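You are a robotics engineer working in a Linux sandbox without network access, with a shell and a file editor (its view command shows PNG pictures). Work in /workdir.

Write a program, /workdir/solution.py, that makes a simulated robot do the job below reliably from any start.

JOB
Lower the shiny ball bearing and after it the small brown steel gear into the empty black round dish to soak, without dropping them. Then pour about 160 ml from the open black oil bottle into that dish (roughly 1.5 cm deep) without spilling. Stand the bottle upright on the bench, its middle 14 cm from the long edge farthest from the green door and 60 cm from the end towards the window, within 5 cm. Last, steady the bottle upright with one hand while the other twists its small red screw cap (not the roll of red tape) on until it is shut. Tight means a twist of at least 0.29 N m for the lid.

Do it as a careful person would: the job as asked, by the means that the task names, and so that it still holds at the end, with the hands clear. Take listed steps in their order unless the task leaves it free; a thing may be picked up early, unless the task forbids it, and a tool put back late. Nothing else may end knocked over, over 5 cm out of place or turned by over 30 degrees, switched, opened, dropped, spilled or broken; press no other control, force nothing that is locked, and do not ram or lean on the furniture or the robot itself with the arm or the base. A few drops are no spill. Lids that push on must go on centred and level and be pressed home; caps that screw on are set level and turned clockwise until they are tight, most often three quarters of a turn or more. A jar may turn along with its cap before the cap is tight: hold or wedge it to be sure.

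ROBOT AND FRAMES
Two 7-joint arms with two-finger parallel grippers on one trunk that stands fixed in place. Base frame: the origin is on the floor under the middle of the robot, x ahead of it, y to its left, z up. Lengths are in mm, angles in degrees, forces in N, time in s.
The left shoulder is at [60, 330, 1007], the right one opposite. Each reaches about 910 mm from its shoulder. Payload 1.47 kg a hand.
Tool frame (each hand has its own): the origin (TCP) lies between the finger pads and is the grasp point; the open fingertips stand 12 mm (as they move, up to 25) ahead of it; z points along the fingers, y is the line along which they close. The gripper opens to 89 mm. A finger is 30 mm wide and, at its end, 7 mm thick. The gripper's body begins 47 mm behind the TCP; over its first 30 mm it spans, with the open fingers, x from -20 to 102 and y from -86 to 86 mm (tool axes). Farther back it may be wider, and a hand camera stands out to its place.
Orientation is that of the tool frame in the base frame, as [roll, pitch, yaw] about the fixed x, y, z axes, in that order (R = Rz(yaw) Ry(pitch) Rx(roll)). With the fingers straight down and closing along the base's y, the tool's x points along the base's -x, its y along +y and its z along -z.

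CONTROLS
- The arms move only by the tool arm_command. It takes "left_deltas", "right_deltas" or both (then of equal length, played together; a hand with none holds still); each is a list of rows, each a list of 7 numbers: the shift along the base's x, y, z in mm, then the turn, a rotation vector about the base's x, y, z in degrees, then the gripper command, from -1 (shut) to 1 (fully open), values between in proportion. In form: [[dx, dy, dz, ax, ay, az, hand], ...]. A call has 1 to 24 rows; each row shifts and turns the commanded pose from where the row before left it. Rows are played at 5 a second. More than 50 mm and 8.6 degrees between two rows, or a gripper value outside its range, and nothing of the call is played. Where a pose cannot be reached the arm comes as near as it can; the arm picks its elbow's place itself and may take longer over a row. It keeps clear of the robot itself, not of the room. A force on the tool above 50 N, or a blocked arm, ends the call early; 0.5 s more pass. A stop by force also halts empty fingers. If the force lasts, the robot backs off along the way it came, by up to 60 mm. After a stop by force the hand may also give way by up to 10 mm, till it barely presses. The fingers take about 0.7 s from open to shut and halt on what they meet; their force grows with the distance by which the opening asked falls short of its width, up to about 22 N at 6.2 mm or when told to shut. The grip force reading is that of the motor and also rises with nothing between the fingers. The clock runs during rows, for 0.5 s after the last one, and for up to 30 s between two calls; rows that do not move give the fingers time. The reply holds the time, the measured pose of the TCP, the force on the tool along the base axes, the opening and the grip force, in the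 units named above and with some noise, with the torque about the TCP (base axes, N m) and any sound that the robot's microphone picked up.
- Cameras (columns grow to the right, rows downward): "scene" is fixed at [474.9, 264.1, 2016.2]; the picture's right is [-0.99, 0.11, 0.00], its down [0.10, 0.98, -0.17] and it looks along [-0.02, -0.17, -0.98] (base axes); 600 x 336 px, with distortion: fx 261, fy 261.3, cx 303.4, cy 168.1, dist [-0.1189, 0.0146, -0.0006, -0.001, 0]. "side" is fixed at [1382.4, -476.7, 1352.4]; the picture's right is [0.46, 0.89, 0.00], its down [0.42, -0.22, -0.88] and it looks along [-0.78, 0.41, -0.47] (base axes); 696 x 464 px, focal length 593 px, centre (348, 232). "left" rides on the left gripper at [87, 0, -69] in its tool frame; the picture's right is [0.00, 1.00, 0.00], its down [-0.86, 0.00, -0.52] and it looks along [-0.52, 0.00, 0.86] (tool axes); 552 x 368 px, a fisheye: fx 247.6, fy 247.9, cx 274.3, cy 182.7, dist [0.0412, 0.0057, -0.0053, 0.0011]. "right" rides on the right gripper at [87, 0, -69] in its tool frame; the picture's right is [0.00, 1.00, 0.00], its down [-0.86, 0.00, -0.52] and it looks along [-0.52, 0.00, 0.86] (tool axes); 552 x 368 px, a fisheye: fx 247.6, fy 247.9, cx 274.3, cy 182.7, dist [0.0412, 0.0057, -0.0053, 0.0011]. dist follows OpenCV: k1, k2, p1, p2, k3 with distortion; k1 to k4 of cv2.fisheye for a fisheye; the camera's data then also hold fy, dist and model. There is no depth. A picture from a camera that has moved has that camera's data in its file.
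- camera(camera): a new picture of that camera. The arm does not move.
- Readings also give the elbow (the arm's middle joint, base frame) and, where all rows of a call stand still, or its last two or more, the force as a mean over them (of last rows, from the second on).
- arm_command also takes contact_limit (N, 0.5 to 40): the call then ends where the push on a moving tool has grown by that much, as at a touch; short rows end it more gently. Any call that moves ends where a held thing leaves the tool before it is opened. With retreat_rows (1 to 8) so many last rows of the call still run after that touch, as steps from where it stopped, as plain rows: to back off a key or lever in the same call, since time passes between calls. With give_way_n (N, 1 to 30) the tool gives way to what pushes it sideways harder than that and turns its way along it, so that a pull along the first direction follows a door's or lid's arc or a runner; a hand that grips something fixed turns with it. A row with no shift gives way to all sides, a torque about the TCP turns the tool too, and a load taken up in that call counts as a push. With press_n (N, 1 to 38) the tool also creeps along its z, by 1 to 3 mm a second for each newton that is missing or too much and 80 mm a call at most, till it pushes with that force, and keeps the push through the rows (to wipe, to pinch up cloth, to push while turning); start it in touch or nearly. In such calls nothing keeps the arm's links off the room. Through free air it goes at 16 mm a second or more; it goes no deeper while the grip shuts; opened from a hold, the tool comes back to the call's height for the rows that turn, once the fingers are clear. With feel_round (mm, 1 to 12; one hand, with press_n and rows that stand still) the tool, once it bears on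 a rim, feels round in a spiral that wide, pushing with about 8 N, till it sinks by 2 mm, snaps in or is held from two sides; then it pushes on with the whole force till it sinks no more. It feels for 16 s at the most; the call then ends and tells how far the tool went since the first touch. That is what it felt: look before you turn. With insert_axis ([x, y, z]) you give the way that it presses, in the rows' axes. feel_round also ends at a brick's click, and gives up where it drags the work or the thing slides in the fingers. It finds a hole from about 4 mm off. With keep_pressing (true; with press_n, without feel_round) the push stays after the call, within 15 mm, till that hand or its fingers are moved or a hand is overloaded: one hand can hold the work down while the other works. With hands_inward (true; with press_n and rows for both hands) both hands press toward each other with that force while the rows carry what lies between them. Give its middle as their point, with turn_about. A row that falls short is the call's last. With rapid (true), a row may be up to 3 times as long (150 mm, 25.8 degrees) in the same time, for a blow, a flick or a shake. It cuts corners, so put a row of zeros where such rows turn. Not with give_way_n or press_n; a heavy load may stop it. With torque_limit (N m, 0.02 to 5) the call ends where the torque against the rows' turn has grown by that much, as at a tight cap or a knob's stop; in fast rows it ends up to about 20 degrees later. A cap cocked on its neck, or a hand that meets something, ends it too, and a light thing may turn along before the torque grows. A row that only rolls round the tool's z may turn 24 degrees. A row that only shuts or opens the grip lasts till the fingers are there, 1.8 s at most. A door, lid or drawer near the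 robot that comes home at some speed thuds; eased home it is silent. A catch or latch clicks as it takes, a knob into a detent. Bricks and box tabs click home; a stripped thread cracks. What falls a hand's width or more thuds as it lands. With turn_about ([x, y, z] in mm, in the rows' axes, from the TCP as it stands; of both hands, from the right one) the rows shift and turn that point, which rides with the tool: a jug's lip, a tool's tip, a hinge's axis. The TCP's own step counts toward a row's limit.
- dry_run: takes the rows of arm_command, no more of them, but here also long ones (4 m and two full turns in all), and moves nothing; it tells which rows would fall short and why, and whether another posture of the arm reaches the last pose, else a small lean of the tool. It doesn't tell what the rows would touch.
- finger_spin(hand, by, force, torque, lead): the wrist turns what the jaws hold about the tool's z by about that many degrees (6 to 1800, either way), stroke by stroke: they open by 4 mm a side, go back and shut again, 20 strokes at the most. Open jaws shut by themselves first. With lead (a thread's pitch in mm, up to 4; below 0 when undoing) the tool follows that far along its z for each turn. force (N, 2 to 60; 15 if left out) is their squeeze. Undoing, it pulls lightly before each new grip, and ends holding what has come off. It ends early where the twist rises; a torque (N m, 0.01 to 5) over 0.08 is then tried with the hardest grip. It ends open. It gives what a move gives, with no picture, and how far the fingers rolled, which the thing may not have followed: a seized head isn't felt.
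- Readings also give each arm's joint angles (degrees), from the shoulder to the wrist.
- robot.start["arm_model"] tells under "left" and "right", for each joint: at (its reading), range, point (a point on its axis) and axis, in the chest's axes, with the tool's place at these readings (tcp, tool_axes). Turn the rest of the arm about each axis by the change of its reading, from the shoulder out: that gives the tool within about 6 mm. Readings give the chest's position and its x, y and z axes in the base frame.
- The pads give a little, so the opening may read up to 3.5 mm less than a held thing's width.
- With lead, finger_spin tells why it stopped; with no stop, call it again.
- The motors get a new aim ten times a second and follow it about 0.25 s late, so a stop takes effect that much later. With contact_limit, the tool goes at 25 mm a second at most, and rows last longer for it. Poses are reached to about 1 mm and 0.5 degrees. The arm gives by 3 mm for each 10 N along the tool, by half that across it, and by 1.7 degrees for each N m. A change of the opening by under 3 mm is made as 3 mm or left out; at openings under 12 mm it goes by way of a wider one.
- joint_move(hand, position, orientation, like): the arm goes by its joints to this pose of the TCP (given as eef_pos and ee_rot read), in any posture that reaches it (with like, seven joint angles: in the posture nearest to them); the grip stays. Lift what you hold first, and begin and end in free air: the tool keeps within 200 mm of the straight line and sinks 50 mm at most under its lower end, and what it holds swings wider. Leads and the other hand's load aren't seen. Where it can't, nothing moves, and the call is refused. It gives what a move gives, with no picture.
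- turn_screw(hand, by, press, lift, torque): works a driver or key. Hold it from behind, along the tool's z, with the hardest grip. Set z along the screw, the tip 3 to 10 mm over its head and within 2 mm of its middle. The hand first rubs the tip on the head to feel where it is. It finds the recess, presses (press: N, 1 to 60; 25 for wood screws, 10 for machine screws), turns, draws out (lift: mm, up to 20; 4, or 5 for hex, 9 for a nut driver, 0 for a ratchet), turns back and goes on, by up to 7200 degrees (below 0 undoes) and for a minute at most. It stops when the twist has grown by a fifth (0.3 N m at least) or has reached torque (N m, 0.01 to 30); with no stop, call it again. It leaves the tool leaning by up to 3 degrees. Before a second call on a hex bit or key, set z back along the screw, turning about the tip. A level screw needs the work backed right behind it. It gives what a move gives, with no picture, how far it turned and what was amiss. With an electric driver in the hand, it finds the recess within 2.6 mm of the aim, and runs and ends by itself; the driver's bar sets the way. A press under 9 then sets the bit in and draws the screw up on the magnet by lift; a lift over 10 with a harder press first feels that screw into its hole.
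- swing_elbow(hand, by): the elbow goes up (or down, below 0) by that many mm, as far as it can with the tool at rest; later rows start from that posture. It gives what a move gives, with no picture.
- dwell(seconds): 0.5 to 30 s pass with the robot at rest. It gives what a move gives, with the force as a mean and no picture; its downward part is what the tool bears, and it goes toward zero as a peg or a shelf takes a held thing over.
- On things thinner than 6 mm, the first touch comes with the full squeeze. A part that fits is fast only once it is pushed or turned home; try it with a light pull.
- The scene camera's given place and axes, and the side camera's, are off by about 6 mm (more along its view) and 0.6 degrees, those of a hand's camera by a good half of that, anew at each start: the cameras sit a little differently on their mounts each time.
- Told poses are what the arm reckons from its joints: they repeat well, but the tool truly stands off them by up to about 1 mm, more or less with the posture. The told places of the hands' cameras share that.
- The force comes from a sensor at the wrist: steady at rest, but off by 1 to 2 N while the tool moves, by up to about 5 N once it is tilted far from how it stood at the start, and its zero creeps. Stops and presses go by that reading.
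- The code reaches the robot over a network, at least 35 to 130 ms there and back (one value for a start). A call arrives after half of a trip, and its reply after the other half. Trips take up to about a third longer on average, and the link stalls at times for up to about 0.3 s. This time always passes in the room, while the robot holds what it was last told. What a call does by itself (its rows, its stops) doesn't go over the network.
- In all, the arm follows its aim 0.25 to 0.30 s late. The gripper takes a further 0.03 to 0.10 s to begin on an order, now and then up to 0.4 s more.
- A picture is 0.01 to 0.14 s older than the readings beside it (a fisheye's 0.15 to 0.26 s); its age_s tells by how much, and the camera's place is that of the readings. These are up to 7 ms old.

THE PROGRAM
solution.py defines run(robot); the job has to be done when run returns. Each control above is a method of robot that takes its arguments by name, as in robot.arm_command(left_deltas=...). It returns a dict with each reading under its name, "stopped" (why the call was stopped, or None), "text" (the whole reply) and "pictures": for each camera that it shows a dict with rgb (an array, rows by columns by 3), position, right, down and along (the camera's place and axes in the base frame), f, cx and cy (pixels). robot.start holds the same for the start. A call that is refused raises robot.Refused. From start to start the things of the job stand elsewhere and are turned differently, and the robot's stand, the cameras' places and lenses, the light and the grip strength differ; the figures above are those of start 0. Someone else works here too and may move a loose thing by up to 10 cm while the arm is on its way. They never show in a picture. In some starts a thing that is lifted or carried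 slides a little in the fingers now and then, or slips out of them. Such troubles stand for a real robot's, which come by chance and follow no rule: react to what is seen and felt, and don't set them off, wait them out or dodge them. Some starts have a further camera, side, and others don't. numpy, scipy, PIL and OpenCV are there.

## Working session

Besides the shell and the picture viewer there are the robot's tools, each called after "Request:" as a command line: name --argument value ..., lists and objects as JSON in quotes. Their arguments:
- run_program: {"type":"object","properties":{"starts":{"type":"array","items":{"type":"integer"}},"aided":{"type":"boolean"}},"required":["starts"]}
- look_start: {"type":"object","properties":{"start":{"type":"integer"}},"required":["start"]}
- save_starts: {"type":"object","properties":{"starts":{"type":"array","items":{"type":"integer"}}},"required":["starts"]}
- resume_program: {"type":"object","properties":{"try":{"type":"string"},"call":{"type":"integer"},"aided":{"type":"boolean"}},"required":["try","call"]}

Start 0 reads:
time_s: 0.0
left_eef_pos: [369.6, 129.3, 1131.4]
left_ee_rot: [-180.0, 0.0, -180.0]
left_force: [0.0, 0.0, 0.0]
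left_moment: [0.0, 0.0, 0.0]
left_width: 88.8
left_finger_force: 0.2
left_joint angles: [45.9, -20.1, -10.1, 109.6, -3.4, 90.2, -143.6]
left_elbow: [30.0, 373.9, 1299.9]
right_eef_pos: [361.1, -151.8, 1116.9]
right_ee_rot: [180.0, 0.0, -179.9]
right_force: [0.0, 0.0, 0.0]
right_moment: [0.0, 0.0, 0.0]
right_width: 88.8
right_finger_force: 0.1
right_joint angles: [61.7, -26.7, -22.9, 115.3, -10.1, 89.5, -138.9]
right_elbow: [36.0, -416.9, 1291.0]
chest position: [0.1, 0.0, 1007.1]
chest axes: [[1.0, 0.0004, 0.0], [-0.0004, 1.0, 0.0], [0.0, 0.0, 1.0]]
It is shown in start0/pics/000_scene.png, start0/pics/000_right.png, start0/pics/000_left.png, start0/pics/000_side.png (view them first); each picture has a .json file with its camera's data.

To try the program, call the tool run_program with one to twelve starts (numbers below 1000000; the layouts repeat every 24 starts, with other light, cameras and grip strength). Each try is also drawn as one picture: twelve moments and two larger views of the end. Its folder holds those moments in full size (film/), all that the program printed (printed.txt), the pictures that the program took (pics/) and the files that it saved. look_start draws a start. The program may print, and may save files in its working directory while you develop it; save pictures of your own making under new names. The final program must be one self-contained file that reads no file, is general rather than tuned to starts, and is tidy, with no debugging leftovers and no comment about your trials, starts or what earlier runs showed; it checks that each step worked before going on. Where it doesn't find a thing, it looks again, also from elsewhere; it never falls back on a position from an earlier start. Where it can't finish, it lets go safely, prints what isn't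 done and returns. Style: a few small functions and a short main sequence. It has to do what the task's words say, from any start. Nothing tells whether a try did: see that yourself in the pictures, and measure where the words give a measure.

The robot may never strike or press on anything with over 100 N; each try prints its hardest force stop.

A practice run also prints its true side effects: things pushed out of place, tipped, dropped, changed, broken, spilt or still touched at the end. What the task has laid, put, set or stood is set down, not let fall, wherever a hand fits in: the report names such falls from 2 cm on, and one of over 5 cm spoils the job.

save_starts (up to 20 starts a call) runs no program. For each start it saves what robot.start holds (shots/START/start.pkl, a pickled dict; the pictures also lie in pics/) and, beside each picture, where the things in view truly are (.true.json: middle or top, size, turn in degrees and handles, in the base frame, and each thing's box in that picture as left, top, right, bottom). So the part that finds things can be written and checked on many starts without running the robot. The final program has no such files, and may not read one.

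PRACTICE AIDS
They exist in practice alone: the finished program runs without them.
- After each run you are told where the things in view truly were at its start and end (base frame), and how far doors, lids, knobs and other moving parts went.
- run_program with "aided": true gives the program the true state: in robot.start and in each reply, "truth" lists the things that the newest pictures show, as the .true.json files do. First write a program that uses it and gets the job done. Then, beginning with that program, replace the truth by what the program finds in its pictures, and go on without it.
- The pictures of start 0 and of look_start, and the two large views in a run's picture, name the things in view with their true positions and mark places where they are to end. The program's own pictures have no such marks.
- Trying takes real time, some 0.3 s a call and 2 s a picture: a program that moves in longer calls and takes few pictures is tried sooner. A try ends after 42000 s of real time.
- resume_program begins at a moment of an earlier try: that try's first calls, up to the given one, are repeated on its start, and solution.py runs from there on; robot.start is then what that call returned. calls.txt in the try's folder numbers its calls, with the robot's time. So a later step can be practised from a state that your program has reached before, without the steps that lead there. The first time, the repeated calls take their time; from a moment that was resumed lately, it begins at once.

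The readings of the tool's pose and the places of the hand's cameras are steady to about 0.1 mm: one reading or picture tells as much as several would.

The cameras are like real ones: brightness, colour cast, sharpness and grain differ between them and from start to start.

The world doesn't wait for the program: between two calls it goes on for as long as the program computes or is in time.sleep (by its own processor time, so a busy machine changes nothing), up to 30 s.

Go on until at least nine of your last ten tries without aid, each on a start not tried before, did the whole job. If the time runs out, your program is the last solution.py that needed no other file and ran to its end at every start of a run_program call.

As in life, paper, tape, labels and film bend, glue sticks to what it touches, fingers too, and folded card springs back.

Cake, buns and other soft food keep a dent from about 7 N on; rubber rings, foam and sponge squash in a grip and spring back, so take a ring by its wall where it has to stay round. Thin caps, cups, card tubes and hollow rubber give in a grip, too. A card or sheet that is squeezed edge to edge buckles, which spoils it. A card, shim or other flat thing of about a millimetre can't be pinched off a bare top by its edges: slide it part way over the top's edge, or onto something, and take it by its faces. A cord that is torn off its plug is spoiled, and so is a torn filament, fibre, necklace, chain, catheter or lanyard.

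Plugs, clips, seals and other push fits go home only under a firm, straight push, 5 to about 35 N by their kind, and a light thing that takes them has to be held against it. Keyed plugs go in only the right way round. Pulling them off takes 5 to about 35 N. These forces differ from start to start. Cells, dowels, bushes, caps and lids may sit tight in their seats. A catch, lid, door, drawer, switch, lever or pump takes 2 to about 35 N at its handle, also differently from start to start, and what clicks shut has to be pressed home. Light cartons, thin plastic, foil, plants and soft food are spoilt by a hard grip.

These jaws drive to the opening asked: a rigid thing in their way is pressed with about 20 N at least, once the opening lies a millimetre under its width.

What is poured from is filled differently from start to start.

```bash
cd /workdir; ls -laR . | head -50; for f in start0/pics/*.json; do echo $f; cat $f; echo; done; nproc; free -g; python3 -c "import cv2,scipy,numpy;print(cv2.__version__,scipy.__version__,numpy.__version__)"; pip list 2>/dev/null | head -50
```

```text
.:
total 16
drwxr-xr-x  4 agent agent 4096 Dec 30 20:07 .
drwxr-xr-x 22 root  root  4096 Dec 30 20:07 ..
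drwxr-xr-x  2 agent agent 4096 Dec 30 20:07 pics
drwxr-xr-x  3 agent agent 4096 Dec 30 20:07 start0

./pics:
total 8
drwxr-xr-x 2 agent agent 4096 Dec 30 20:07 .
drwxr-xr-x 4 agent agent 4096 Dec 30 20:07 ..

./start0:
total 12
drwxr-xr-x 3 agent agent 4096 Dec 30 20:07 .
drwxr-xr-x 4 agent agent 4096 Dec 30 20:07 ..
drwxr-xr-x 2 agent agent 4096 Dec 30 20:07 pics

./start0/pics:
total 1380
drwxr-xr-x 2 agent agent   4096 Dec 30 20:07 .
drwxr-xr-x 3 agent agent   4096 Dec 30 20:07 ..
-rw-r--r-- 1 agent agent    270 Jan  1  1970 000_left.json
-rw-r--r-- 1 agent agent 283439 Jan  1  1970 000_left.png
-rw-r--r-- 1 agent agent    268 Jan  1  1970 000_right.json
-rw-r--r-- 1 agent agent 331026 Jan  1  1970 000_right.png
-rw-r--r-- 1 agent agent    274 Jan  1  1970 000_scene.json
-rw-r--r-- 1 agent agent 312581 Jan  1  1970 000_scene.png
-rw-r--r-- 1 agent agent    197 Jan  1  1970 000_side.json
-rw-r--r-- 1 agent agent 454209 Jan  1  1970 000_side.png
start0/pics/000_left.json
{"position": [283.0, 129.2, 1200.4], "right": [0.0003, 1.0, -0.0006], "down": [0.8562, 0.0001, 0.5166], "along": [0.5166, -0.0007, -0.8562], "f": 247.6, "cx": 274.3, "cy": 182.7, "fy": 247.9, "dist": [0.0412, 0.0057, -0.0053, 0.0011], "model": "fisheye", "age_s": 0.189}
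start0/pics/000_right.json
{"position": [274.0, -152.3, 1186.6], "right": [0.0002, 1.0, -0.0006], "down": [0.856, 0.0001, 0.5169], "along": [0.5169, -0.0006, -0.856], "f": 247.6, "cx": 274.3, "cy": 182.7, "fy": 247.9, "dist": [0.0412, 0.0057, -0.0053, 0.0011], "model": "fisheye", "age_s": 0.23}
start0/pics/000_scene.json
{"position": [474.9, 264.1, 2016.2], "right": [-0.9944, 0.1055, 0.0], "down": [0.1039, 0.9794, -0.173], "along": [-0.0183, -0.1721, -0.9849], "f": 261.0, "cx": 303.4, "cy": 168.1, "fy": 261.3, "dist": [-0.1189, 0.0146, -0.0006, -0.001, 0], "model": "radial", "age_s": 0.025}
start0/pics/000_side.json
{"position": [1382.4, -476.7, 1352.4], "right": [0.4616, 0.8871, 0.0], "down": [0.4174, -0.2172, -0.8824], "along": [-0.7827, 0.4073, -0.4705], "f": 593.3, "cx": 348.0, "cy": 232.0, "age_s": 0.023}
2
               total        used        free      shared  buff/cache   available
Mem:               3           0           3           0           0           3
Swap:              0           0           0
4.12.0 1.16.1 2.3.5
```

View /workdir/start0/pics/000_scene.png

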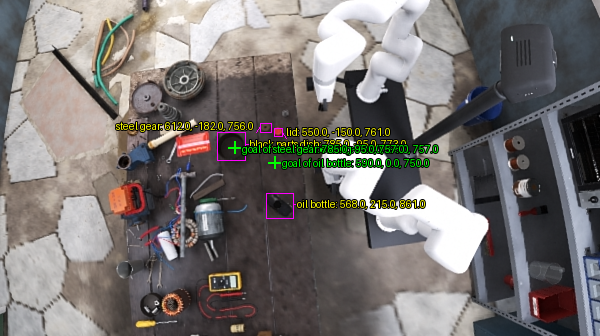

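View /workdir/start0/pics/000_side.png

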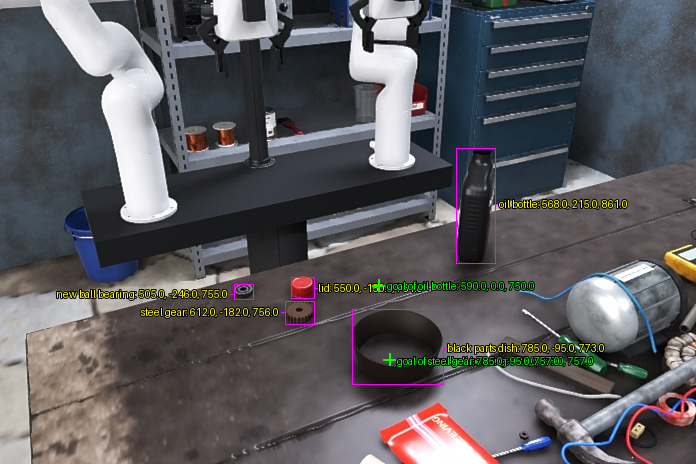

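View /workdir/start0/pics/000_left.png

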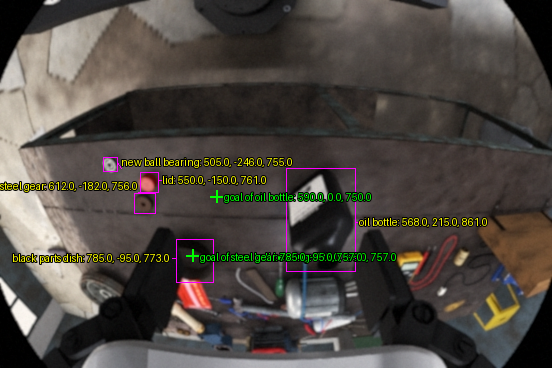

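View /workdir/start0/pics/000_right.png

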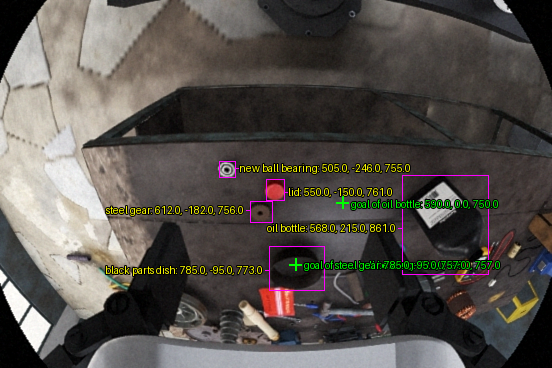

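Request:
save_starts --starts '[0,1,2,3,4,5,6,7,8,9,10,11,12,13,14,15,16,17,18,19]'

```text
shots/0: start.pkl, pics/000_scene.true.json, pics/000_right.true.json, pics/000_left.true.json, pics/000_side.true.json
shots/1: start.pkl, pics/000_scene.true.json, pics/000_right.true.json, pics/000_left.true.json, pics/000_side.true.json
shots/2: start.pkl, pics/000_scene.true.json, pics/000_right.true.json, pics/000_left.true.json, pics/000_side.true.json
shots/3: start.pkl, pics/000_scene.true.json, pics/000_right.true.json, pics/000_left.true.json, pics/000_side.true.json
shots/4: start.pkl, pics/000_scene.true.json, pics/000_right.true.json, pics/000_left.true.json, pics/000_side.true.json
shots/5: start.pkl, pics/000_scene.true.json, pics/000_right.true.json, pics/000_left.true.json, pics/000_side.true.json
shots/6: start.pkl, pics/000_scene.true.json, pics/000_right.true.json, pics/000_left.true.json, pics/000_side.true.json
shots/7: start.pkl, pics/000_scene.true.json, pics/000_right.true.json, pics/000_left.true.json, pics/000_side.true.json
shots/8: start.pkl, pics/000_scene.true.json, pics/000_right.true.json, pics/000_left.true.json, pics/000_side.true.json
shots/9: start.pkl, pics/000_scene.true.json, pics/000_right.true.json, pics/000_left.true.json, pics/000_side.true.json
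shots/10: start.pkl, pics/000_scene.true.json, pics/000_right.true.json, pics/000_left.true.json, pics/000_side.true.json
shots/11: start.pkl, pics/000_scene.true.json, pics/000_right.true.json, pics/000_left.true.json, pics/000_side.true.json
shots/12: start.pkl, pics/000_scene.true.json, pics/000_right.true.json, pics/000_left.true.json, pics/000_side.true.json
shots/13: start.pkl, pics/000_scene.true.json, pics/000_right.true.json, pics/000_left.true.json, pics/000_side.true.json
shots/14: start.pkl, pics/000_scene.true.json, pics/000_right.true.json, pics/000_left.true.json, pics/000_side.true.json
shots/15: start.pkl, pics/000_scene.true.json, pics/000_right.true.json, pics/000_left.true.json, pics/000_side.true.json
shots/16: start.pkl, pics/000_scene.true.json, pics/000_right.true.json, pics/000_left.true.json, pics/000_side.true.json
shots/17: start.pkl, pics/000_scene.true.json, pics/000_right.true.json, pics/000_left.true.json, pics/000_side.true.json
shots/18: start.pkl, pics/000_scene.true.json, pics/000_right.true.json, pics/000_left.true.json, pics/000_side.true.json
shots/19: start.pkl, pics/000_scene.true.json, pics/000_right.true.json, pics/000_left.true.json, pics/000_side.true.json
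```

```bash
cd /workdir; ls shots/0 shots/0/pics; for c in scene right left side; do cat shots/0/pics/000_$c.true.json; echo; done; python3 -c "
import pickle
s=pickle.load(open('shots/0/start.pkl','rb'))
for k,v in s.items():
    if k=='pictures':
        for c,p in v.items(): print(c,{a:(b.shape if a=='rgb' else b) for a,b in p.items()})
    else: print(k,':',v)
"
```

```text
shots/0:
pics
start.pkl

shots/0/pics:
000_left.json
000_left.png
000_left.true.json
000_right.json
000_right.png
000_right.true.json
000_scene.json
000_scene.png
000_scene.true.json
000_side.json
000_side.png
000_side.true.json
{"time_s": 0.0, "things": [{"name": "new ball bearing", "centre": [505.0, -246.0, 755.0], "size": [32.0, 32.0, 10.0], "yaw": -34.0, "tilt": 0, "foot_top_z": [750.0, 760.0]}, {"name": "black parts dish", "centre": [785.0, -95.0, 773.0], "size": [136.0, 133.0, 46.0], "yaw": 90.0, "tilt": 0, "foot_top_z": [750.0, 796.0], "box": [217, 132, 245, 160]}, {"name": "steel gear", "centre": [612.0, -182.0, 756.0], "size": [42.0, 42.0, 12.0], "yaw": 148.0, "tilt": 0, "foot_top_z": [750.0, 762.0], "box": [260, 123, 271, 132]}, {"name": "oil bottle", "centre": [568.0, 215.0, 861.0], "size": [117.0, 58.0, 223.0], "yaw": 136.0, "tilt": 0, "foot_top_z": [750.0, 973.0], "box": [266, 193, 293, 218]}, {"name": "bare back strip", "top": [580.0, 100.0, 750.0], "size": [1200.0, 240.0], "yaw": 90.0}, {"name": "lid", "centre": [550.0, -150.0, 761.0], "size": [40.0, 40.0, 22.0], "yaw": 90.0, "tilt": 0, "foot_top_z": [750.0, 772.0], "box": [274, 128, 282, 136]}]}
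{"time_s": 0.0, "things": [{"name": "new ball bearing", "centre": [505.0, -246.0, 755.0], "size": [32.0, 32.0, 10.0], "yaw": -34.0, "tilt": 0, "foot_top_z": [750.0, 760.0], "box": [219, 161, 235, 177]}, {"name": "black parts dish", "centre": [785.0, -95.0, 773.0], "size": [136.0, 133.0, 46.0], "yaw": 90.0, "tilt": 0, "foot_top_z": [750.0, 796.0], "box": [269, 246, 324, 290]}, {"name": "steel gear", "centre": [612.0, -182.0, 756.0], "size": [42.0, 42.0, 12.0], "yaw": 148.0, "tilt": 0, "foot_top_z": [750.0, 762.0], "box": [250, 201, 272, 222]}, {"name": "oil bottle", "centre": [568.0, 215.0, 861.0], "size": [117.0, 58.0, 223.0], "yaw": 136.0, "tilt": 0, "foot_top_z": [750.0, 973.0], "box": [402, 175, 488, 274]}, {"name": "bare back strip", "top": [580.0, 100.0, 750.0], "size": [1200.0, 240.0], "yaw": 90.0}, {"name": "lid", "centre": [550.0, -150.0, 761.0], "size": [40.0, 40.0, 22.0], "yaw": 90.0, "tilt": 0, "foot_top_z": [750.0, 772.0], "box": [266, 179, 284, 200]}]}
{"time_s": 0.0, "things": [{"name": "new ball bearing", "centre": [505.0, -246.0, 755.0], "size": [32.0, 32.0, 10.0], "yaw": -34.0, "tilt": 0, "foot_top_z": [750.0, 760.0], "box": [103, 157, 117, 171]}, {"name": "black parts dish", "centre": [785.0, -95.0, 773.0], "size": [136.0, 133.0, 46.0], "yaw": 90.0, "tilt": 0, "foot_top_z": [750.0, 796.0], "box": [176, 239, 213, 282]}, {"name": "steel gear", "centre": [612.0, -182.0, 756.0], "size": [42.0, 42.0, 12.0], "yaw": 148.0, "tilt": 0, "foot_top_z": [750.0, 762.0], "box": [134, 193, 155, 213]}, {"name": "oil bottle", "centre": [568.0, 215.0, 861.0], "size": [117.0, 58.0, 223.0], "yaw": 136.0, "tilt": 0, "foot_top_z": [750.0, 973.0], "box": [286, 168, 355, 271]}, {"name": "bare back strip", "top": [580.0, 100.0, 750.0], "size": [1200.0, 240.0], "yaw": 90.0}, {"name":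 "lid", "centre": [550.0, -150.0, 761.0], "size": [40.0, 40.0, 22.0], "yaw": 90.0, "tilt": 0, "foot_top_z": [750.0, 772.0], "box": [140, 172, 158, 192]}]}
{"time_s": 0.0, "things": [{"name": "new ball bearing", "centre": [505.0, -246.0, 755.0], "size": [32.0, 32.0, 10.0], "yaw": -34.0, "tilt": 0, "foot_top_z": [750.0, 760.0], "box": [234, 284, 253, 299]}, {"name": "black parts dish", "centre": [785.0, -95.0, 773.0], "size": [136.0, 133.0, 46.0], "yaw": 90.0, "tilt": 0, "foot_top_z": [750.0, 796.0], "box": [352, 309, 443, 384]}, {"name": "steel gear", "centre": [612.0, -182.0, 756.0], "size": [42.0, 42.0, 12.0], "yaw": 148.0, "tilt": 0, "foot_top_z": [750.0, 762.0], "box": [285, 301, 314, 324]}, {"name": "oil bottle", "centre": [568.0, 215.0, 861.0], "size": [117.0, 58.0, 223.0], "yaw": 136.0, "tilt": 0, "foot_top_z": [750.0, 973.0], "box": [456, 148, 495, 263]}, {"name": "bare back strip", "top": [580.0, 100.0, 750.0], "size": [1200.0, 240.0], "yaw": 90.0}, {"name": "lid", "centre": [550.0, -150.0, 761.0], "size": [40.0, 40.0, 22.0], "yaw": 90.0, "tilt": 0, "foot_top_z": [750.0, 772.0], "box": [291, 277, 314, 298]}]}
stopped : None
text : time_s: 0.0
left_eef_pos: [369.6, 129.3, 1131.4]
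left_ee_rot: [-180.0, 0.0, -180.0]
left_force: [0.0, 0.0, 0.0]
left_moment: [0.0, 0.0, 0.0]
left_width: 88.8
left_finger_force: 0.2
left_joint angles: [45.9, -20.1, -10.1, 109.6, -3.4, 90.2, -143.6]
left_elbow: [30.0, 373.9, 1299.9]
right_eef_pos: [361.1, -151.8, 1116.9]
right_ee_rot: [180.0, 0.0, -179.9]
right_force: [0.0, 0.0, 0.0]
right_moment: [0.0, 0.0, 0.0]
right_width: 88.8
right_finger_force: 0.1
right_joint angles: [61.7, -26.7, -22.9, 115.3, -10.1, 89.5, -138.9]
right_elbow: [36.0, -416.9, 1291.0]
chest position: [0.1, 0.0, 1007.1]
chest axes: [[1.0, 0.0004, 0.0], [-0.0004, 1.0, 0.0], [0.0, 0.0, 1.0]]
time_s : 0.0
left_eef_pos : [369.6, 129.3, 1131.4]
left_ee_rot : [-180.0, 0.0, -180.0]
left_force : [0.0, 0.0, 0.0]
left_moment : [0.0, 0.0, 0.0]
left_width : 88.8
left_finger_force : 0.2
left_joint angles : [45.9, -20.1, -10.1, 109.6, -3.4, 90.2, -143.6]
left_elbow : [30.0, 373.9, 1299.9]
right_eef_pos : [361.1, -151.8, 1116.9]
right_ee_rot : [180.0, 0.0, -179.9]
right_force : [0.0, 0.0, 0.0]
right_moment : [0.0, 0.0, 0.0]
right_width : 88.8
right_finger_force : 0.1
right_joint angles : [61.7, -26.7, -22.9, 115.3, -10.1, 89.5, -138.9]
right_elbow : [36.0, -416.9, 1291.0]
chest position : [0.1, 0.0, 1007.1]
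chest axes : [[1.0, 0.0004, 0.0], [-0.0004, 1.0, 0.0], [0.0, 0.0, 1.0]]
scene {'position': array([ 474.9,  264.1, 2016.2]), 'right': array([-0.9944,  0.1055,  0.    ]), 'down': array([ 0.1039,  0.9794, -0.173 ]), 'along': array([-0.0183, -0.1721, -0.9849]), 'f': 261.0, 'cx': 303.4, 'cy': 168.1, 'fy': 261.3, 'dist': array([-0.1189,  0.0146, -0.0006, -0.001 ,  0.    ]), 'model': 'radial', 'age_s': 0.025, 'rgb': (336, 600, 3)}
right {'position': array([ 274. , -152.3, 1186.6]), 'right': array([ 2.e-04,  1.e+00, -6.e-04]), 'down': array([8.560e-01, 1.000e-04, 5.169e-01]), 'along': array([ 5.169e-01, -6.000e-04, -8.560e-01]), 'f': 247.6, 'cx': 274.3, 'cy': 182.7, 'fy': 247.9, 'dist': array([ 0.0412,  0.0057, -0.0053,  0.0011]), 'model': 'fisheye', 'age_s': 0.23, 'rgb': (368, 552, 3)}
left {'position': array([ 283. ,  129.2, 1200.4]), 'right': array([ 3.e-04,  1.e+00, -6.e-04]), 'down': array([8.562e-01, 1.000e-04, 5.166e-01]), 'along': array([ 5.166e-01, -7.000e-04, -8.562e-01]), 'f': 247.6, 'cx': 274.3, 'cy': 182.7, 'fy': 247.9, 'dist': array([ 0.0412,  0.0057, -0.0053,  0.0011]), 'model': 'fisheye', 'age_s': 0.189, 'rgb': (368, 552, 3)}
side {'position': array([1382.4, -476.7, 1352.4]), 'right': array([0.4616, 0.8871, 0.    ]), 'down': array([ 0.4174, -0.2172, -0.8824]), 'along': array([-0.7827,  0.4073, -0.4705]), 'f': 593.3, 'cx': 348.0, 'cy': 232.0, 'age_s': 0.023, 'rgb': (464, 696, 3)}
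arm_model : {'left': {'at': [45.9, -20.06, -10.07, 109.61, -3.44, 90.2, -143.56], 'range': [[-175.0, 175.0], [-116.0, 118.0], [-175.0, 175.0], [-3.0, 181.0], [-175.0, 175.0], [-95.0, 178.0], [-175.0, 175.0]], 'point': [[60.0, 330.0, 0.0], [60.0, 330.0, 0.0], [-9.9, 402.2, 275.2], [30.4, 373.7, 293.0], [308.6, 174.2, 371.3], [308.6, 174.2, 371.3], [369.7, 129.1, 274.3]], 'axis': [[0.0, 0.0, -1.0], [0.7181, 0.6959, 0.0], [0.2387, -0.2463, -0.9393], [0.5928, 0.8031, -0.06], [-0.8047, 0.5937, -0.0029], [0.5937, 0.8047, 0.0], [0.0004, -0.0003, 1.0]], 'slides': [False, False, False, False, False, False, False], 'tcp': [369.7, 129.2, 124.5], 'tool_axes': [[-1.0, -0.0003, 0.0004], [-0.0003, 1.0, 0.0003], [-0.0004, 0.0003, -1.0]]}, 'right': {'at': [61.73, -26.67, -22.93, 115.31, -10.07, 89.51, -138.93], 'range': [[-175.0, 175.0], [-116.0, 118.0], [-175.0, 175.0], [-3.0, 181.0], [-175.0, 175.0], [-95.0, 178.0], [-175.0, 175.0]], 'point': [[60.0, -330.0, 0.0], [60.0, -330.0, 0.0], [-2.3, -445.8, 261.8], [36.2, -417.4, 283.5], [303.7, -202.1, 356.9], [303.7, -202.1, 356.9], [360.9, -152.1, 259.9]], 'axis': [[0.0, 0.0, 1.0], [-0.8807, 0.4736, 0.0], [-0.2126, -0.3953, 0.8936], [-0.6462, 0.7429, 0.1749], [0.7535, 0.6574, -0.0085], [-0.6574, 0.7535, 0.0001], [0.0, 0.0001, -1.0]], 'slides': [False, False, False, False, False, False, False], 'tcp': [360.9, -152.1, 110.1], 'tool_axes': [[-1.0, -0.0006, 0.0], [-0.0006, 1.0, 0.0001], [0.0, 0.0001, -1.0]]}}
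```

Request:
save_starts --starts '[20,21,22,23]'

```text
shots/20: start.pkl, pics/000_scene.true.json, pics/000_right.true.json, pics/000_left.true.json, pics/000_side.true.json
shots/21: start.pkl, pics/000_scene.true.json, pics/000_right.true.json, pics/000_left.true.json, pics/000_side.true.json
shots/22: start.pkl, pics/000_scene.true.json, pics/000_right.true.json, pics/000_left.true.json, pics/000_side.true.json
shots/23: start.pkl, pics/000_scene.true.json, pics/000_right.true.json, pics/000_left.true.json, pics/000_side.true.json
```

```bash
cd /workdir; cat > tab.py <<'E'
import json,pickle,glob,sys
for s in range(24):
    st=pickle.load(open(f'shots/{s}/start.pkl','rb'))
    T={}
    for f in glob.glob(f'shots/{s}/pics/*.true.json'):
        for t in json.load(open(f))['things']: T[t['name']]=t
    print(s, 'L',st['left_eef_pos'],'R',st['right_eef_pos'], st['chest position'], list(st['pictures']))
    for n,t in sorted(T.items()):
        print('    ',n,t.get('centre',t.get('top')),t['size'],t['yaw'])
E
python3 tab.py
python3 - <<'E'
from PIL import Image
import pickle
for cam,cols in (('scene',3),('right',3),('left',3),('side',3)):
  for half in range(2):
    ims=[]
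    for s in range(half*12,half*12+12):
        st=pickle.load(open(f'/workdir/shots/{s}/start.pkl','rb'))
        if cam in st['pictures']: ims.append(Image.fromarray(st['pictures'][cam]['rgb']))
    w=max(i.width for i in ims);h=max(i.height for i in ims)
    M=Image.new('RGB',(w*cols,h*4))
    for i,im in enumerate(ims): M.paste(im,((i%cols)*w,(i//cols)*h))
    M.save(f'/workdir/pics/m_{cam}_{half}.png')
E
```

```text
0 L [369.6, 129.3, 1131.4] R [361.1, -151.8, 1116.9] [0.1, 0.0, 1007.1] ['scene', 'right', 'left', 'side']
     bare back strip [580.0, 100.0, 750.0] [1200.0, 240.0] 90.0
     black parts dish [785.0, -95.0, 773.0] [136.0, 133.0, 46.0] 90.0
     lid [550.0, -150.0, 761.0] [40.0, 40.0, 22.0] 90.0
     new ball bearing [505.0, -246.0, 755.0] [32.0, 32.0, 10.0] -34.0
     oil bottle [568.0, 215.0, 861.0] [117.0, 58.0, 223.0] 136.0
     steel gear [612.0, -182.0, 756.0] [42.0, 42.0, 12.0] 148.0
1 L [363.0, 146.8, 1202.4] R [360.6, -152.8, 1206.0] [-0.0, -0.1, 1006.9] ['scene', 'right', 'left', 'side']
     bare back strip [680.0, 150.0, 750.0] [1200.0, 240.0] 90.0
     black parts dish [883.0, -101.0, 773.0] [136.0, 133.0, 46.0] 12.0
     new ball bearing [760.0, -168.0, 755.0] [32.0, 32.0, 10.0] 108.0
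     oil bottle [725.0, 293.0, 861.0] [117.0, 58.0, 223.0] -68.0
     steel gear [748.0, -247.0, 756.0] [42.0, 42.0, 12.0] -146.0
2 L [410.3, 213.7, 1144.4] R [360.5, -151.7, 1191.0] [-0.0, 0.0, 1007.0] ['scene', 'right', 'left', 'side']
     bare back strip [630.0, 100.0, 750.0] [1200.0, 240.0] 90.0
     black parts dish [819.0, -201.0, 773.0] [136.0, 133.0, 46.0] 101.0
     new ball bearing [695.0, 114.0, 755.0] [32.0, 32.0, 10.0] 92.0
     oil bottle [637.0, 334.0, 861.0] [117.0, 58.0, 223.0] -37.0
     steel gear [661.0, -294.0, 756.0] [42.0, 42.0, 12.0] -74.0
3 L [359.7, 154.5, 1134.7] R [340.8, -192.5, 1128.5] [0.3, 0.1, 1006.9] ['scene', 'right', 'left', 'side']
     bare back strip [630.0, 100.0, 750.0] [1200.0, 240.0] 90.0
     black parts dish [846.0, -194.0, 773.0] [136.0, 133.0, 46.0] 7.0
     lid [600.0, -150.0, 761.0] [40.0, 40.0, 22.0] 90.0
     new ball bearing [572.0, -245.0, 755.0] [32.0, 32.0, 10.0] 172.0
     oil bottle [700.0, 265.0, 861.0] [117.0, 58.0, 223.0] -152.0
     steel gear [520.0, -94.0, 756.0] [42.0, 42.0, 12.0] -15.0
4 L [373.5, 115.8, 1213.1] R [334.8, -204.0, 1133.2] [0.1, -0.1, 1007.2] ['scene', 'right', 'left', 'side']
     bare back strip [630.0, 50.0, 750.0] [1200.0, 240.0] 90.0
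     black parts dish [858.0, -131.0, 773.0] [136.0, 133.0, 46.0] -113.0
     new ball bearing [736.0, -257.0, 755.0] [32.0, 32.0, 10.0] -86.0
     oil bottle [646.0, -51.0, 861.0] [117.0, 58.0, 223.0] 114.0
     steel gear [672.0, -299.0, 756.0] [42.0, 42.0, 12.0] -162.0
5 L [388.2, 251.0, 1132.7] R [364.0, -144.2, 1172.0] [-0.1, -0.0, 1006.9] ['scene', 'right', 'left', 'side']
     bare back strip [630.0, 150.0, 750.0] [1200.0, 240.0] 90.0
     black parts dish [851.0, -58.0, 773.0] [136.0, 133.0, 46.0] -57.0
     new ball bearing [632.0, 79.0, 755.0] [32.0, 32.0, 10.0] -177.0
     oil bottle [713.0, 371.0, 861.0] [117.0, 58.0, 223.0] 122.0
     steel gear [657.0, -201.0, 756.0] [42.0, 42.0, 12.0] 93.0
6 L [370.4, 125.9, 1115.7] R [360.3, -153.3, 1190.2] [-0.1, -0.0, 1007.1] ['scene', 'right', 'left', 'side']
     bare back strip [580.0, 100.0, 750.0] [1200.0, 240.0] 90.0
     black parts dish [744.0, -140.0, 773.0] [136.0, 133.0, 46.0] -165.0
     new ball bearing [547.0, 3.0, 755.0] [32.0, 32.0, 10.0] -23.0
     oil bottle [606.0, 239.0, 861.0] [117.0, 58.0, 223.0] -94.0
     steel gear [580.0, -260.0, 756.0] [42.0, 42.0, 12.0] -67.0
7 L [363.2, 146.5, 1190.6] R [364.9, -141.6, 1129.5] [0.1, 0.1, 1006.9] ['scene', 'right', 'left', 'side']
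     bare back strip [630.0, 100.0, 750.0] [1200.0, 240.0] 90.0
     black parts dish [861.0, -48.0, 773.0] [136.0, 133.0, 46.0] 179.0
     lid [600.0, -150.0, 761.0] [40.0, 40.0, 22.0] 90.0
     new ball bearing [584.0, -4.0, 755.0] [32.0, 32.0, 10.0] 146.0
     oil bottle [656.0, 311.0, 861.0] [117.0, 58.0, 223.0] 79.0
     steel gear [614.0, -311.0, 756.0] [42.0, 42.0, 12.0] 56.0
8 L [457.9, 68.6, 1149.4] R [331.6, -207.4, 1210.0] [-0.0, -0.1, 1007.0] ['scene', 'right', 'left', 'side']
     bare back strip [580.0, 50.0, 750.0] [1200.0, 240.0] 90.0
     black parts dish [792.0, -173.0, 773.0] [136.0, 133.0, 46.0] -15.0
     new ball bearing [649.0, -391.0, 755.0] [32.0, 32.0, 10.0] 155.0
     oil bottle [490.0, 24.0, 861.0] [117.0, 58.0, 223.0] -96.0
     steel gear [599.0, -25.0, 756.0] [42.0, 42.0, 12.0] 3.0
9 L [369.1, 131.4, 1118.0] R [345.5, -184.4, 1200.7] [0.1, 0.1, 1007.1] ['scene', 'right', 'left', 'side']
     bare back strip [630.0, 50.0, 750.0] [1200.0, 240.0] 90.0
     black parts dish [837.0, -193.0, 773.0] [136.0, 133.0, 46.0] -127.0
     new ball bearing [680.0, -176.0, 755.0] [32.0, 32.0, 10.0] 87.0
     oil bottle [678.0, 86.0, 861.0] [117.0, 58.0, 223.0] 119.0
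     steel gear [528.0, -178.0, 756.0] [42.0, 42.0, 12.0] 26.0
10 L [360.1, 153.8, 1130.8] R [358.2, -157.3, 1145.0] [0.1, -0.0, 1007.2] ['scene', 'right', 'left', 'side']
     bare back strip [580.0, 100.0, 750.0] [1200.0, 240.0] 90.0
     black parts dish [730.0, -192.0, 773.0] [136.0, 133.0, 46.0] 71.0
     lid [550.0, -150.0, 761.0] [40.0, 40.0, 22.0] 90.0
     new ball bearing [630.0, -323.0, 755.0] [32.0, 32.0, 10.0] -147.0
     oil bottle [663.0, 333.0, 861.0] [117.0, 58.0, 223.0] -32.0
     steel gear [575.0, -62.0, 756.0] [42.0, 42.0, 12.0] -125.0
11 L [353.2, 169.3, 1107.8] R [385.8, -67.6, 1151.0] [-0.1, 0.1, 1007.0] ['scene', 'right', 'left', 'side']
     bare back strip [630.0, 150.0, 750.0] [1200.0, 240.0] 90.0
     black parts dish [800.0, 50.0, 773.0] [136.0, 133.0, 46.0] 90.0
     lid [600.0, -100.0, 761.0] [40.0, 40.0, 22.0] 90.0
     new ball bearing [626.0, 56.0, 755.0] [32.0, 32.0, 10.0] -135.0
     oil bottle [582.0, 345.0, 861.0] [117.0, 58.0, 223.0] 79.0
     steel gear [594.0, -217.0, 756.0] [42.0, 42.0, 12.0] 68.0
12 L [354.0, 167.5, 1195.1] R [350.7, -173.0, 1108.6] [-0.0, -0.1, 1007.2] ['scene', 'right', 'left', 'side']
     bare back strip [630.0, 50.0, 750.0] [1200.0, 240.0] 90.0
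     black parts dish [839.0, -157.0, 773.0] [136.0, 133.0, 46.0] 47.0
     lid [600.0, -200.0, 761.0] [40.0, 40.0, 22.0] 90.0
     new ball bearing [604.0, -307.0, 755.0] [32.0, 32.0, 10.0] 173.0
     oil bottle [729.0, 312.0, 861.0] [117.0, 58.0, 223.0] -133.0
     steel gear [707.0, -316.0, 756.0] [42.0, 42.0, 12.0] -112.0
13 L [377.6, 103.8, 1128.1] R [363.6, -146.5, 1208.6] [-0.1, 0.2, 1007.2] ['scene', 'right', 'left', 'side']
     bare back strip [630.0, 100.0, 750.0] [1200.0, 240.0] 90.0
     black parts dish [839.0, -147.0, 773.0] [136.0, 133.0, 46.0] -176.0
     new ball bearing [735.0, -9.0, 755.0] [32.0, 32.0, 10.0] -135.0
     oil bottle [720.0, 143.0, 861.0] [117.0, 58.0, 223.0] 170.0
     steel gear [580.0, -285.0, 756.0] [42.0, 42.0, 12.0] 89.0
14 L [384.6, 73.8, 1120.8] R [315.2, -233.0, 1198.9] [-0.1, -0.1, 1007.0] ['scene', 'right', 'left', 'side']
     bare back strip [680.0, 100.0, 750.0] [1200.0, 240.0] 90.0
     black parts dish [891.0, -144.0, 773.0] [136.0, 133.0, 46.0] 56.0
     new ball bearing [738.0, -296.0, 755.0] [32.0, 32.0, 10.0] -84.0
     oil bottle [630.0, -9.0, 861.0] [117.0, 58.0, 223.0] -51.0
     steel gear [637.0, -286.0, 756.0] [42.0, 42.0, 12.0] 122.0
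15 L [405.3, 223.4, 1116.8] R [360.4, -154.9, 1192.5] [-0.0, 0.1, 1006.8] ['scene', 'right', 'left', 'side']
     bare back strip [630.0, 100.0, 750.0] [1200.0, 240.0] 90.0
     black parts dish [809.0, -39.0, 773.0] [136.0, 133.0, 46.0] -82.0
     new ball bearing [736.0, -301.0, 755.0] [32.0, 32.0, 10.0] -126.0
     oil bottle [613.0, 308.0, 861.0] [117.0, 58.0, 223.0] 56.0
     steel gear [677.0, -150.0, 756.0] [42.0, 42.0, 12.0] 20.0
16 L [347.7, 180.0, 1128.9] R [356.9, -160.7, 1180.8] [0.2, 0.1, 1007.1] ['scene', 'right', 'left', 'side']
     bare back strip [680.0, 100.0, 750.0] [1200.0, 240.0] 90.0
     black parts dish [869.0, -96.0, 773.0] [136.0, 133.0, 46.0] 105.0
     new ball bearing [745.0, 110.0, 755.0] [32.0, 32.0, 10.0] 160.0
     oil bottle [794.0, 364.0, 861.0] [117.0, 58.0, 223.0] -51.0
     steel gear [755.0, -300.0, 756.0] [42.0, 42.0, 12.0] -120.0
17 L [364.0, 145.8, 1134.8] R [357.7, -161.1, 1117.3] [-0.0, -0.1, 1007.0] ['scene', 'right', 'left', 'side']
     bare back strip [630.0, 50.0, 750.0] [1200.0, 240.0] 90.0
     black parts dish [786.0, -21.0, 773.0] [136.0, 133.0, 46.0] 94.0
     lid [600.0, -200.0, 761.0] [40.0, 40.0, 22.0] 90.0
     new ball bearing [663.0, -327.0, 755.0] [32.0, 32.0, 10.0] -25.0
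     oil bottle [625.0, 213.0, 861.0] [117.0, 58.0, 223.0] -140.0
     steel gear [748.0, -220.0, 756.0] [42.0, 42.0, 12.0] 110.0
18 L [376.9, 103.8, 1127.6] R [341.4, -192.2, 1132.5] [-0.0, -0.1, 1007.0] ['scene', 'right', 'left', 'side']
     bare back strip [680.0, 50.0, 750.0] [1200.0, 240.0] 90.0
     black parts dish [869.0, -269.0, 773.0] [136.0, 133.0, 46.0] 176.0
     new ball bearing [571.0, -281.0, 755.0] [32.0, 32.0, 10.0] 154.0
     oil bottle [713.0, 241.0, 861.0] [117.0, 58.0, 223.0] -43.0
     steel gear [724.0, -431.0, 756.0] [42.0, 42.0, 12.0] -69.0
19 L [354.7, 166.8, 1107.1] R [360.2, -152.5, 1203.8] [0.2, -0.1, 1007.0] ['scene', 'right', 'left', 'side']
     bare back strip [630.0, 150.0, 750.0] [1200.0, 240.0] 90.0
     black parts dish [826.0, -47.0, 773.0] [136.0, 133.0, 46.0] 9.0
     new ball bearing [660.0, -117.0, 755.0] [32.0, 32.0, 10.0] -10.0
     oil bottle [735.0, 283.0, 861.0] [117.0, 58.0, 223.0] -103.0
     steel gear [659.0, 28.0, 756.0] [42.0, 42.0, 12.0] 126.0
20 L [356.2, 162.6, 1206.4] R [377.0, -106.4, 1149.1] [0.2, -0.0, 1006.8] ['scene', 'right', 'left', 'side']
     bare back strip [580.0, 100.0, 750.0] [1200.0, 240.0] 90.0
     black parts dish [805.0, -127.0, 773.0] [136.0, 133.0, 46.0] -178.0
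     lid [550.0, -150.0, 761.0] [40.0, 40.0, 22.0] 90.0
     new ball bearing [561.0, -2.0, 755.0] [32.0, 32.0, 10.0] 137.0
     oil bottle [548.0, 344.0, 861.0] [117.0, 58.0, 223.0] -148.0
     steel gear [503.0, -281.0, 756.0] [42.0, 42.0, 12.0] -161.0
21 L [355.7, 164.1, 1185.8] R [345.3, -184.6, 1157.2] [0.0, 0.1, 1007.0] ['scene', 'right', 'left', 'side']
     bare back strip [630.0, 100.0, 750.0] [1200.0, 240.0] 90.0
     black parts dish [818.0, -145.0, 773.0] [136.0, 133.0, 46.0] -143.0
     new ball bearing [535.0, -77.0, 755.0] [32.0, 32.0, 10.0] -76.0
     oil bottle [683.0, 263.0, 861.0] [117.0, 58.0, 223.0] -49.0
     steel gear [635.0, -347.0, 756.0] [42.0, 42.0, 12.0] -79.0
22 L [332.3, 206.9, 1129.4] R [384.5, -74.9, 1189.7] [0.0, 0.1, 1006.9] ['scene', 'right', 'left', 'side']
     bare back strip [680.0, 150.0, 750.0] [1200.0, 240.0] 90.0
     black parts dish [850.0, 50.0, 773.0] [136.0, 133.0, 46.0] 90.0
     new ball bearing [585.0, 46.0, 755.0] [32.0, 32.0, 10.0] -81.0
     oil bottle [608.0, 369.0, 861.0] [117.0, 58.0, 223.0] -39.0
     steel gear [791.0, -208.0, 756.0] [42.0, 42.0, 12.0] -122.0
23 L [368.9, 131.6, 1142.9] R [350.7, -173.7, 1166.1] [-0.0, 0.1, 1007.0] ['scene', 'right', 'left', 'side']
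     bare back strip [680.0, 100.0, 750.0] [1200.0, 240.0] 90.0
     black parts dish [850.0, 0.0, 773.0] [136.0, 133.0, 46.0] 90.0
     new ball bearing [586.0, -182.0, 755.0] [32.0, 32.0, 10.0] -23.0
     oil bottle [669.0, 229.0, 861.0] [117.0, 58.0, 223.0] -52.0
     steel gear [750.0, -281.0, 756.0] [42.0, 42.0, 12.0] 23.0
```

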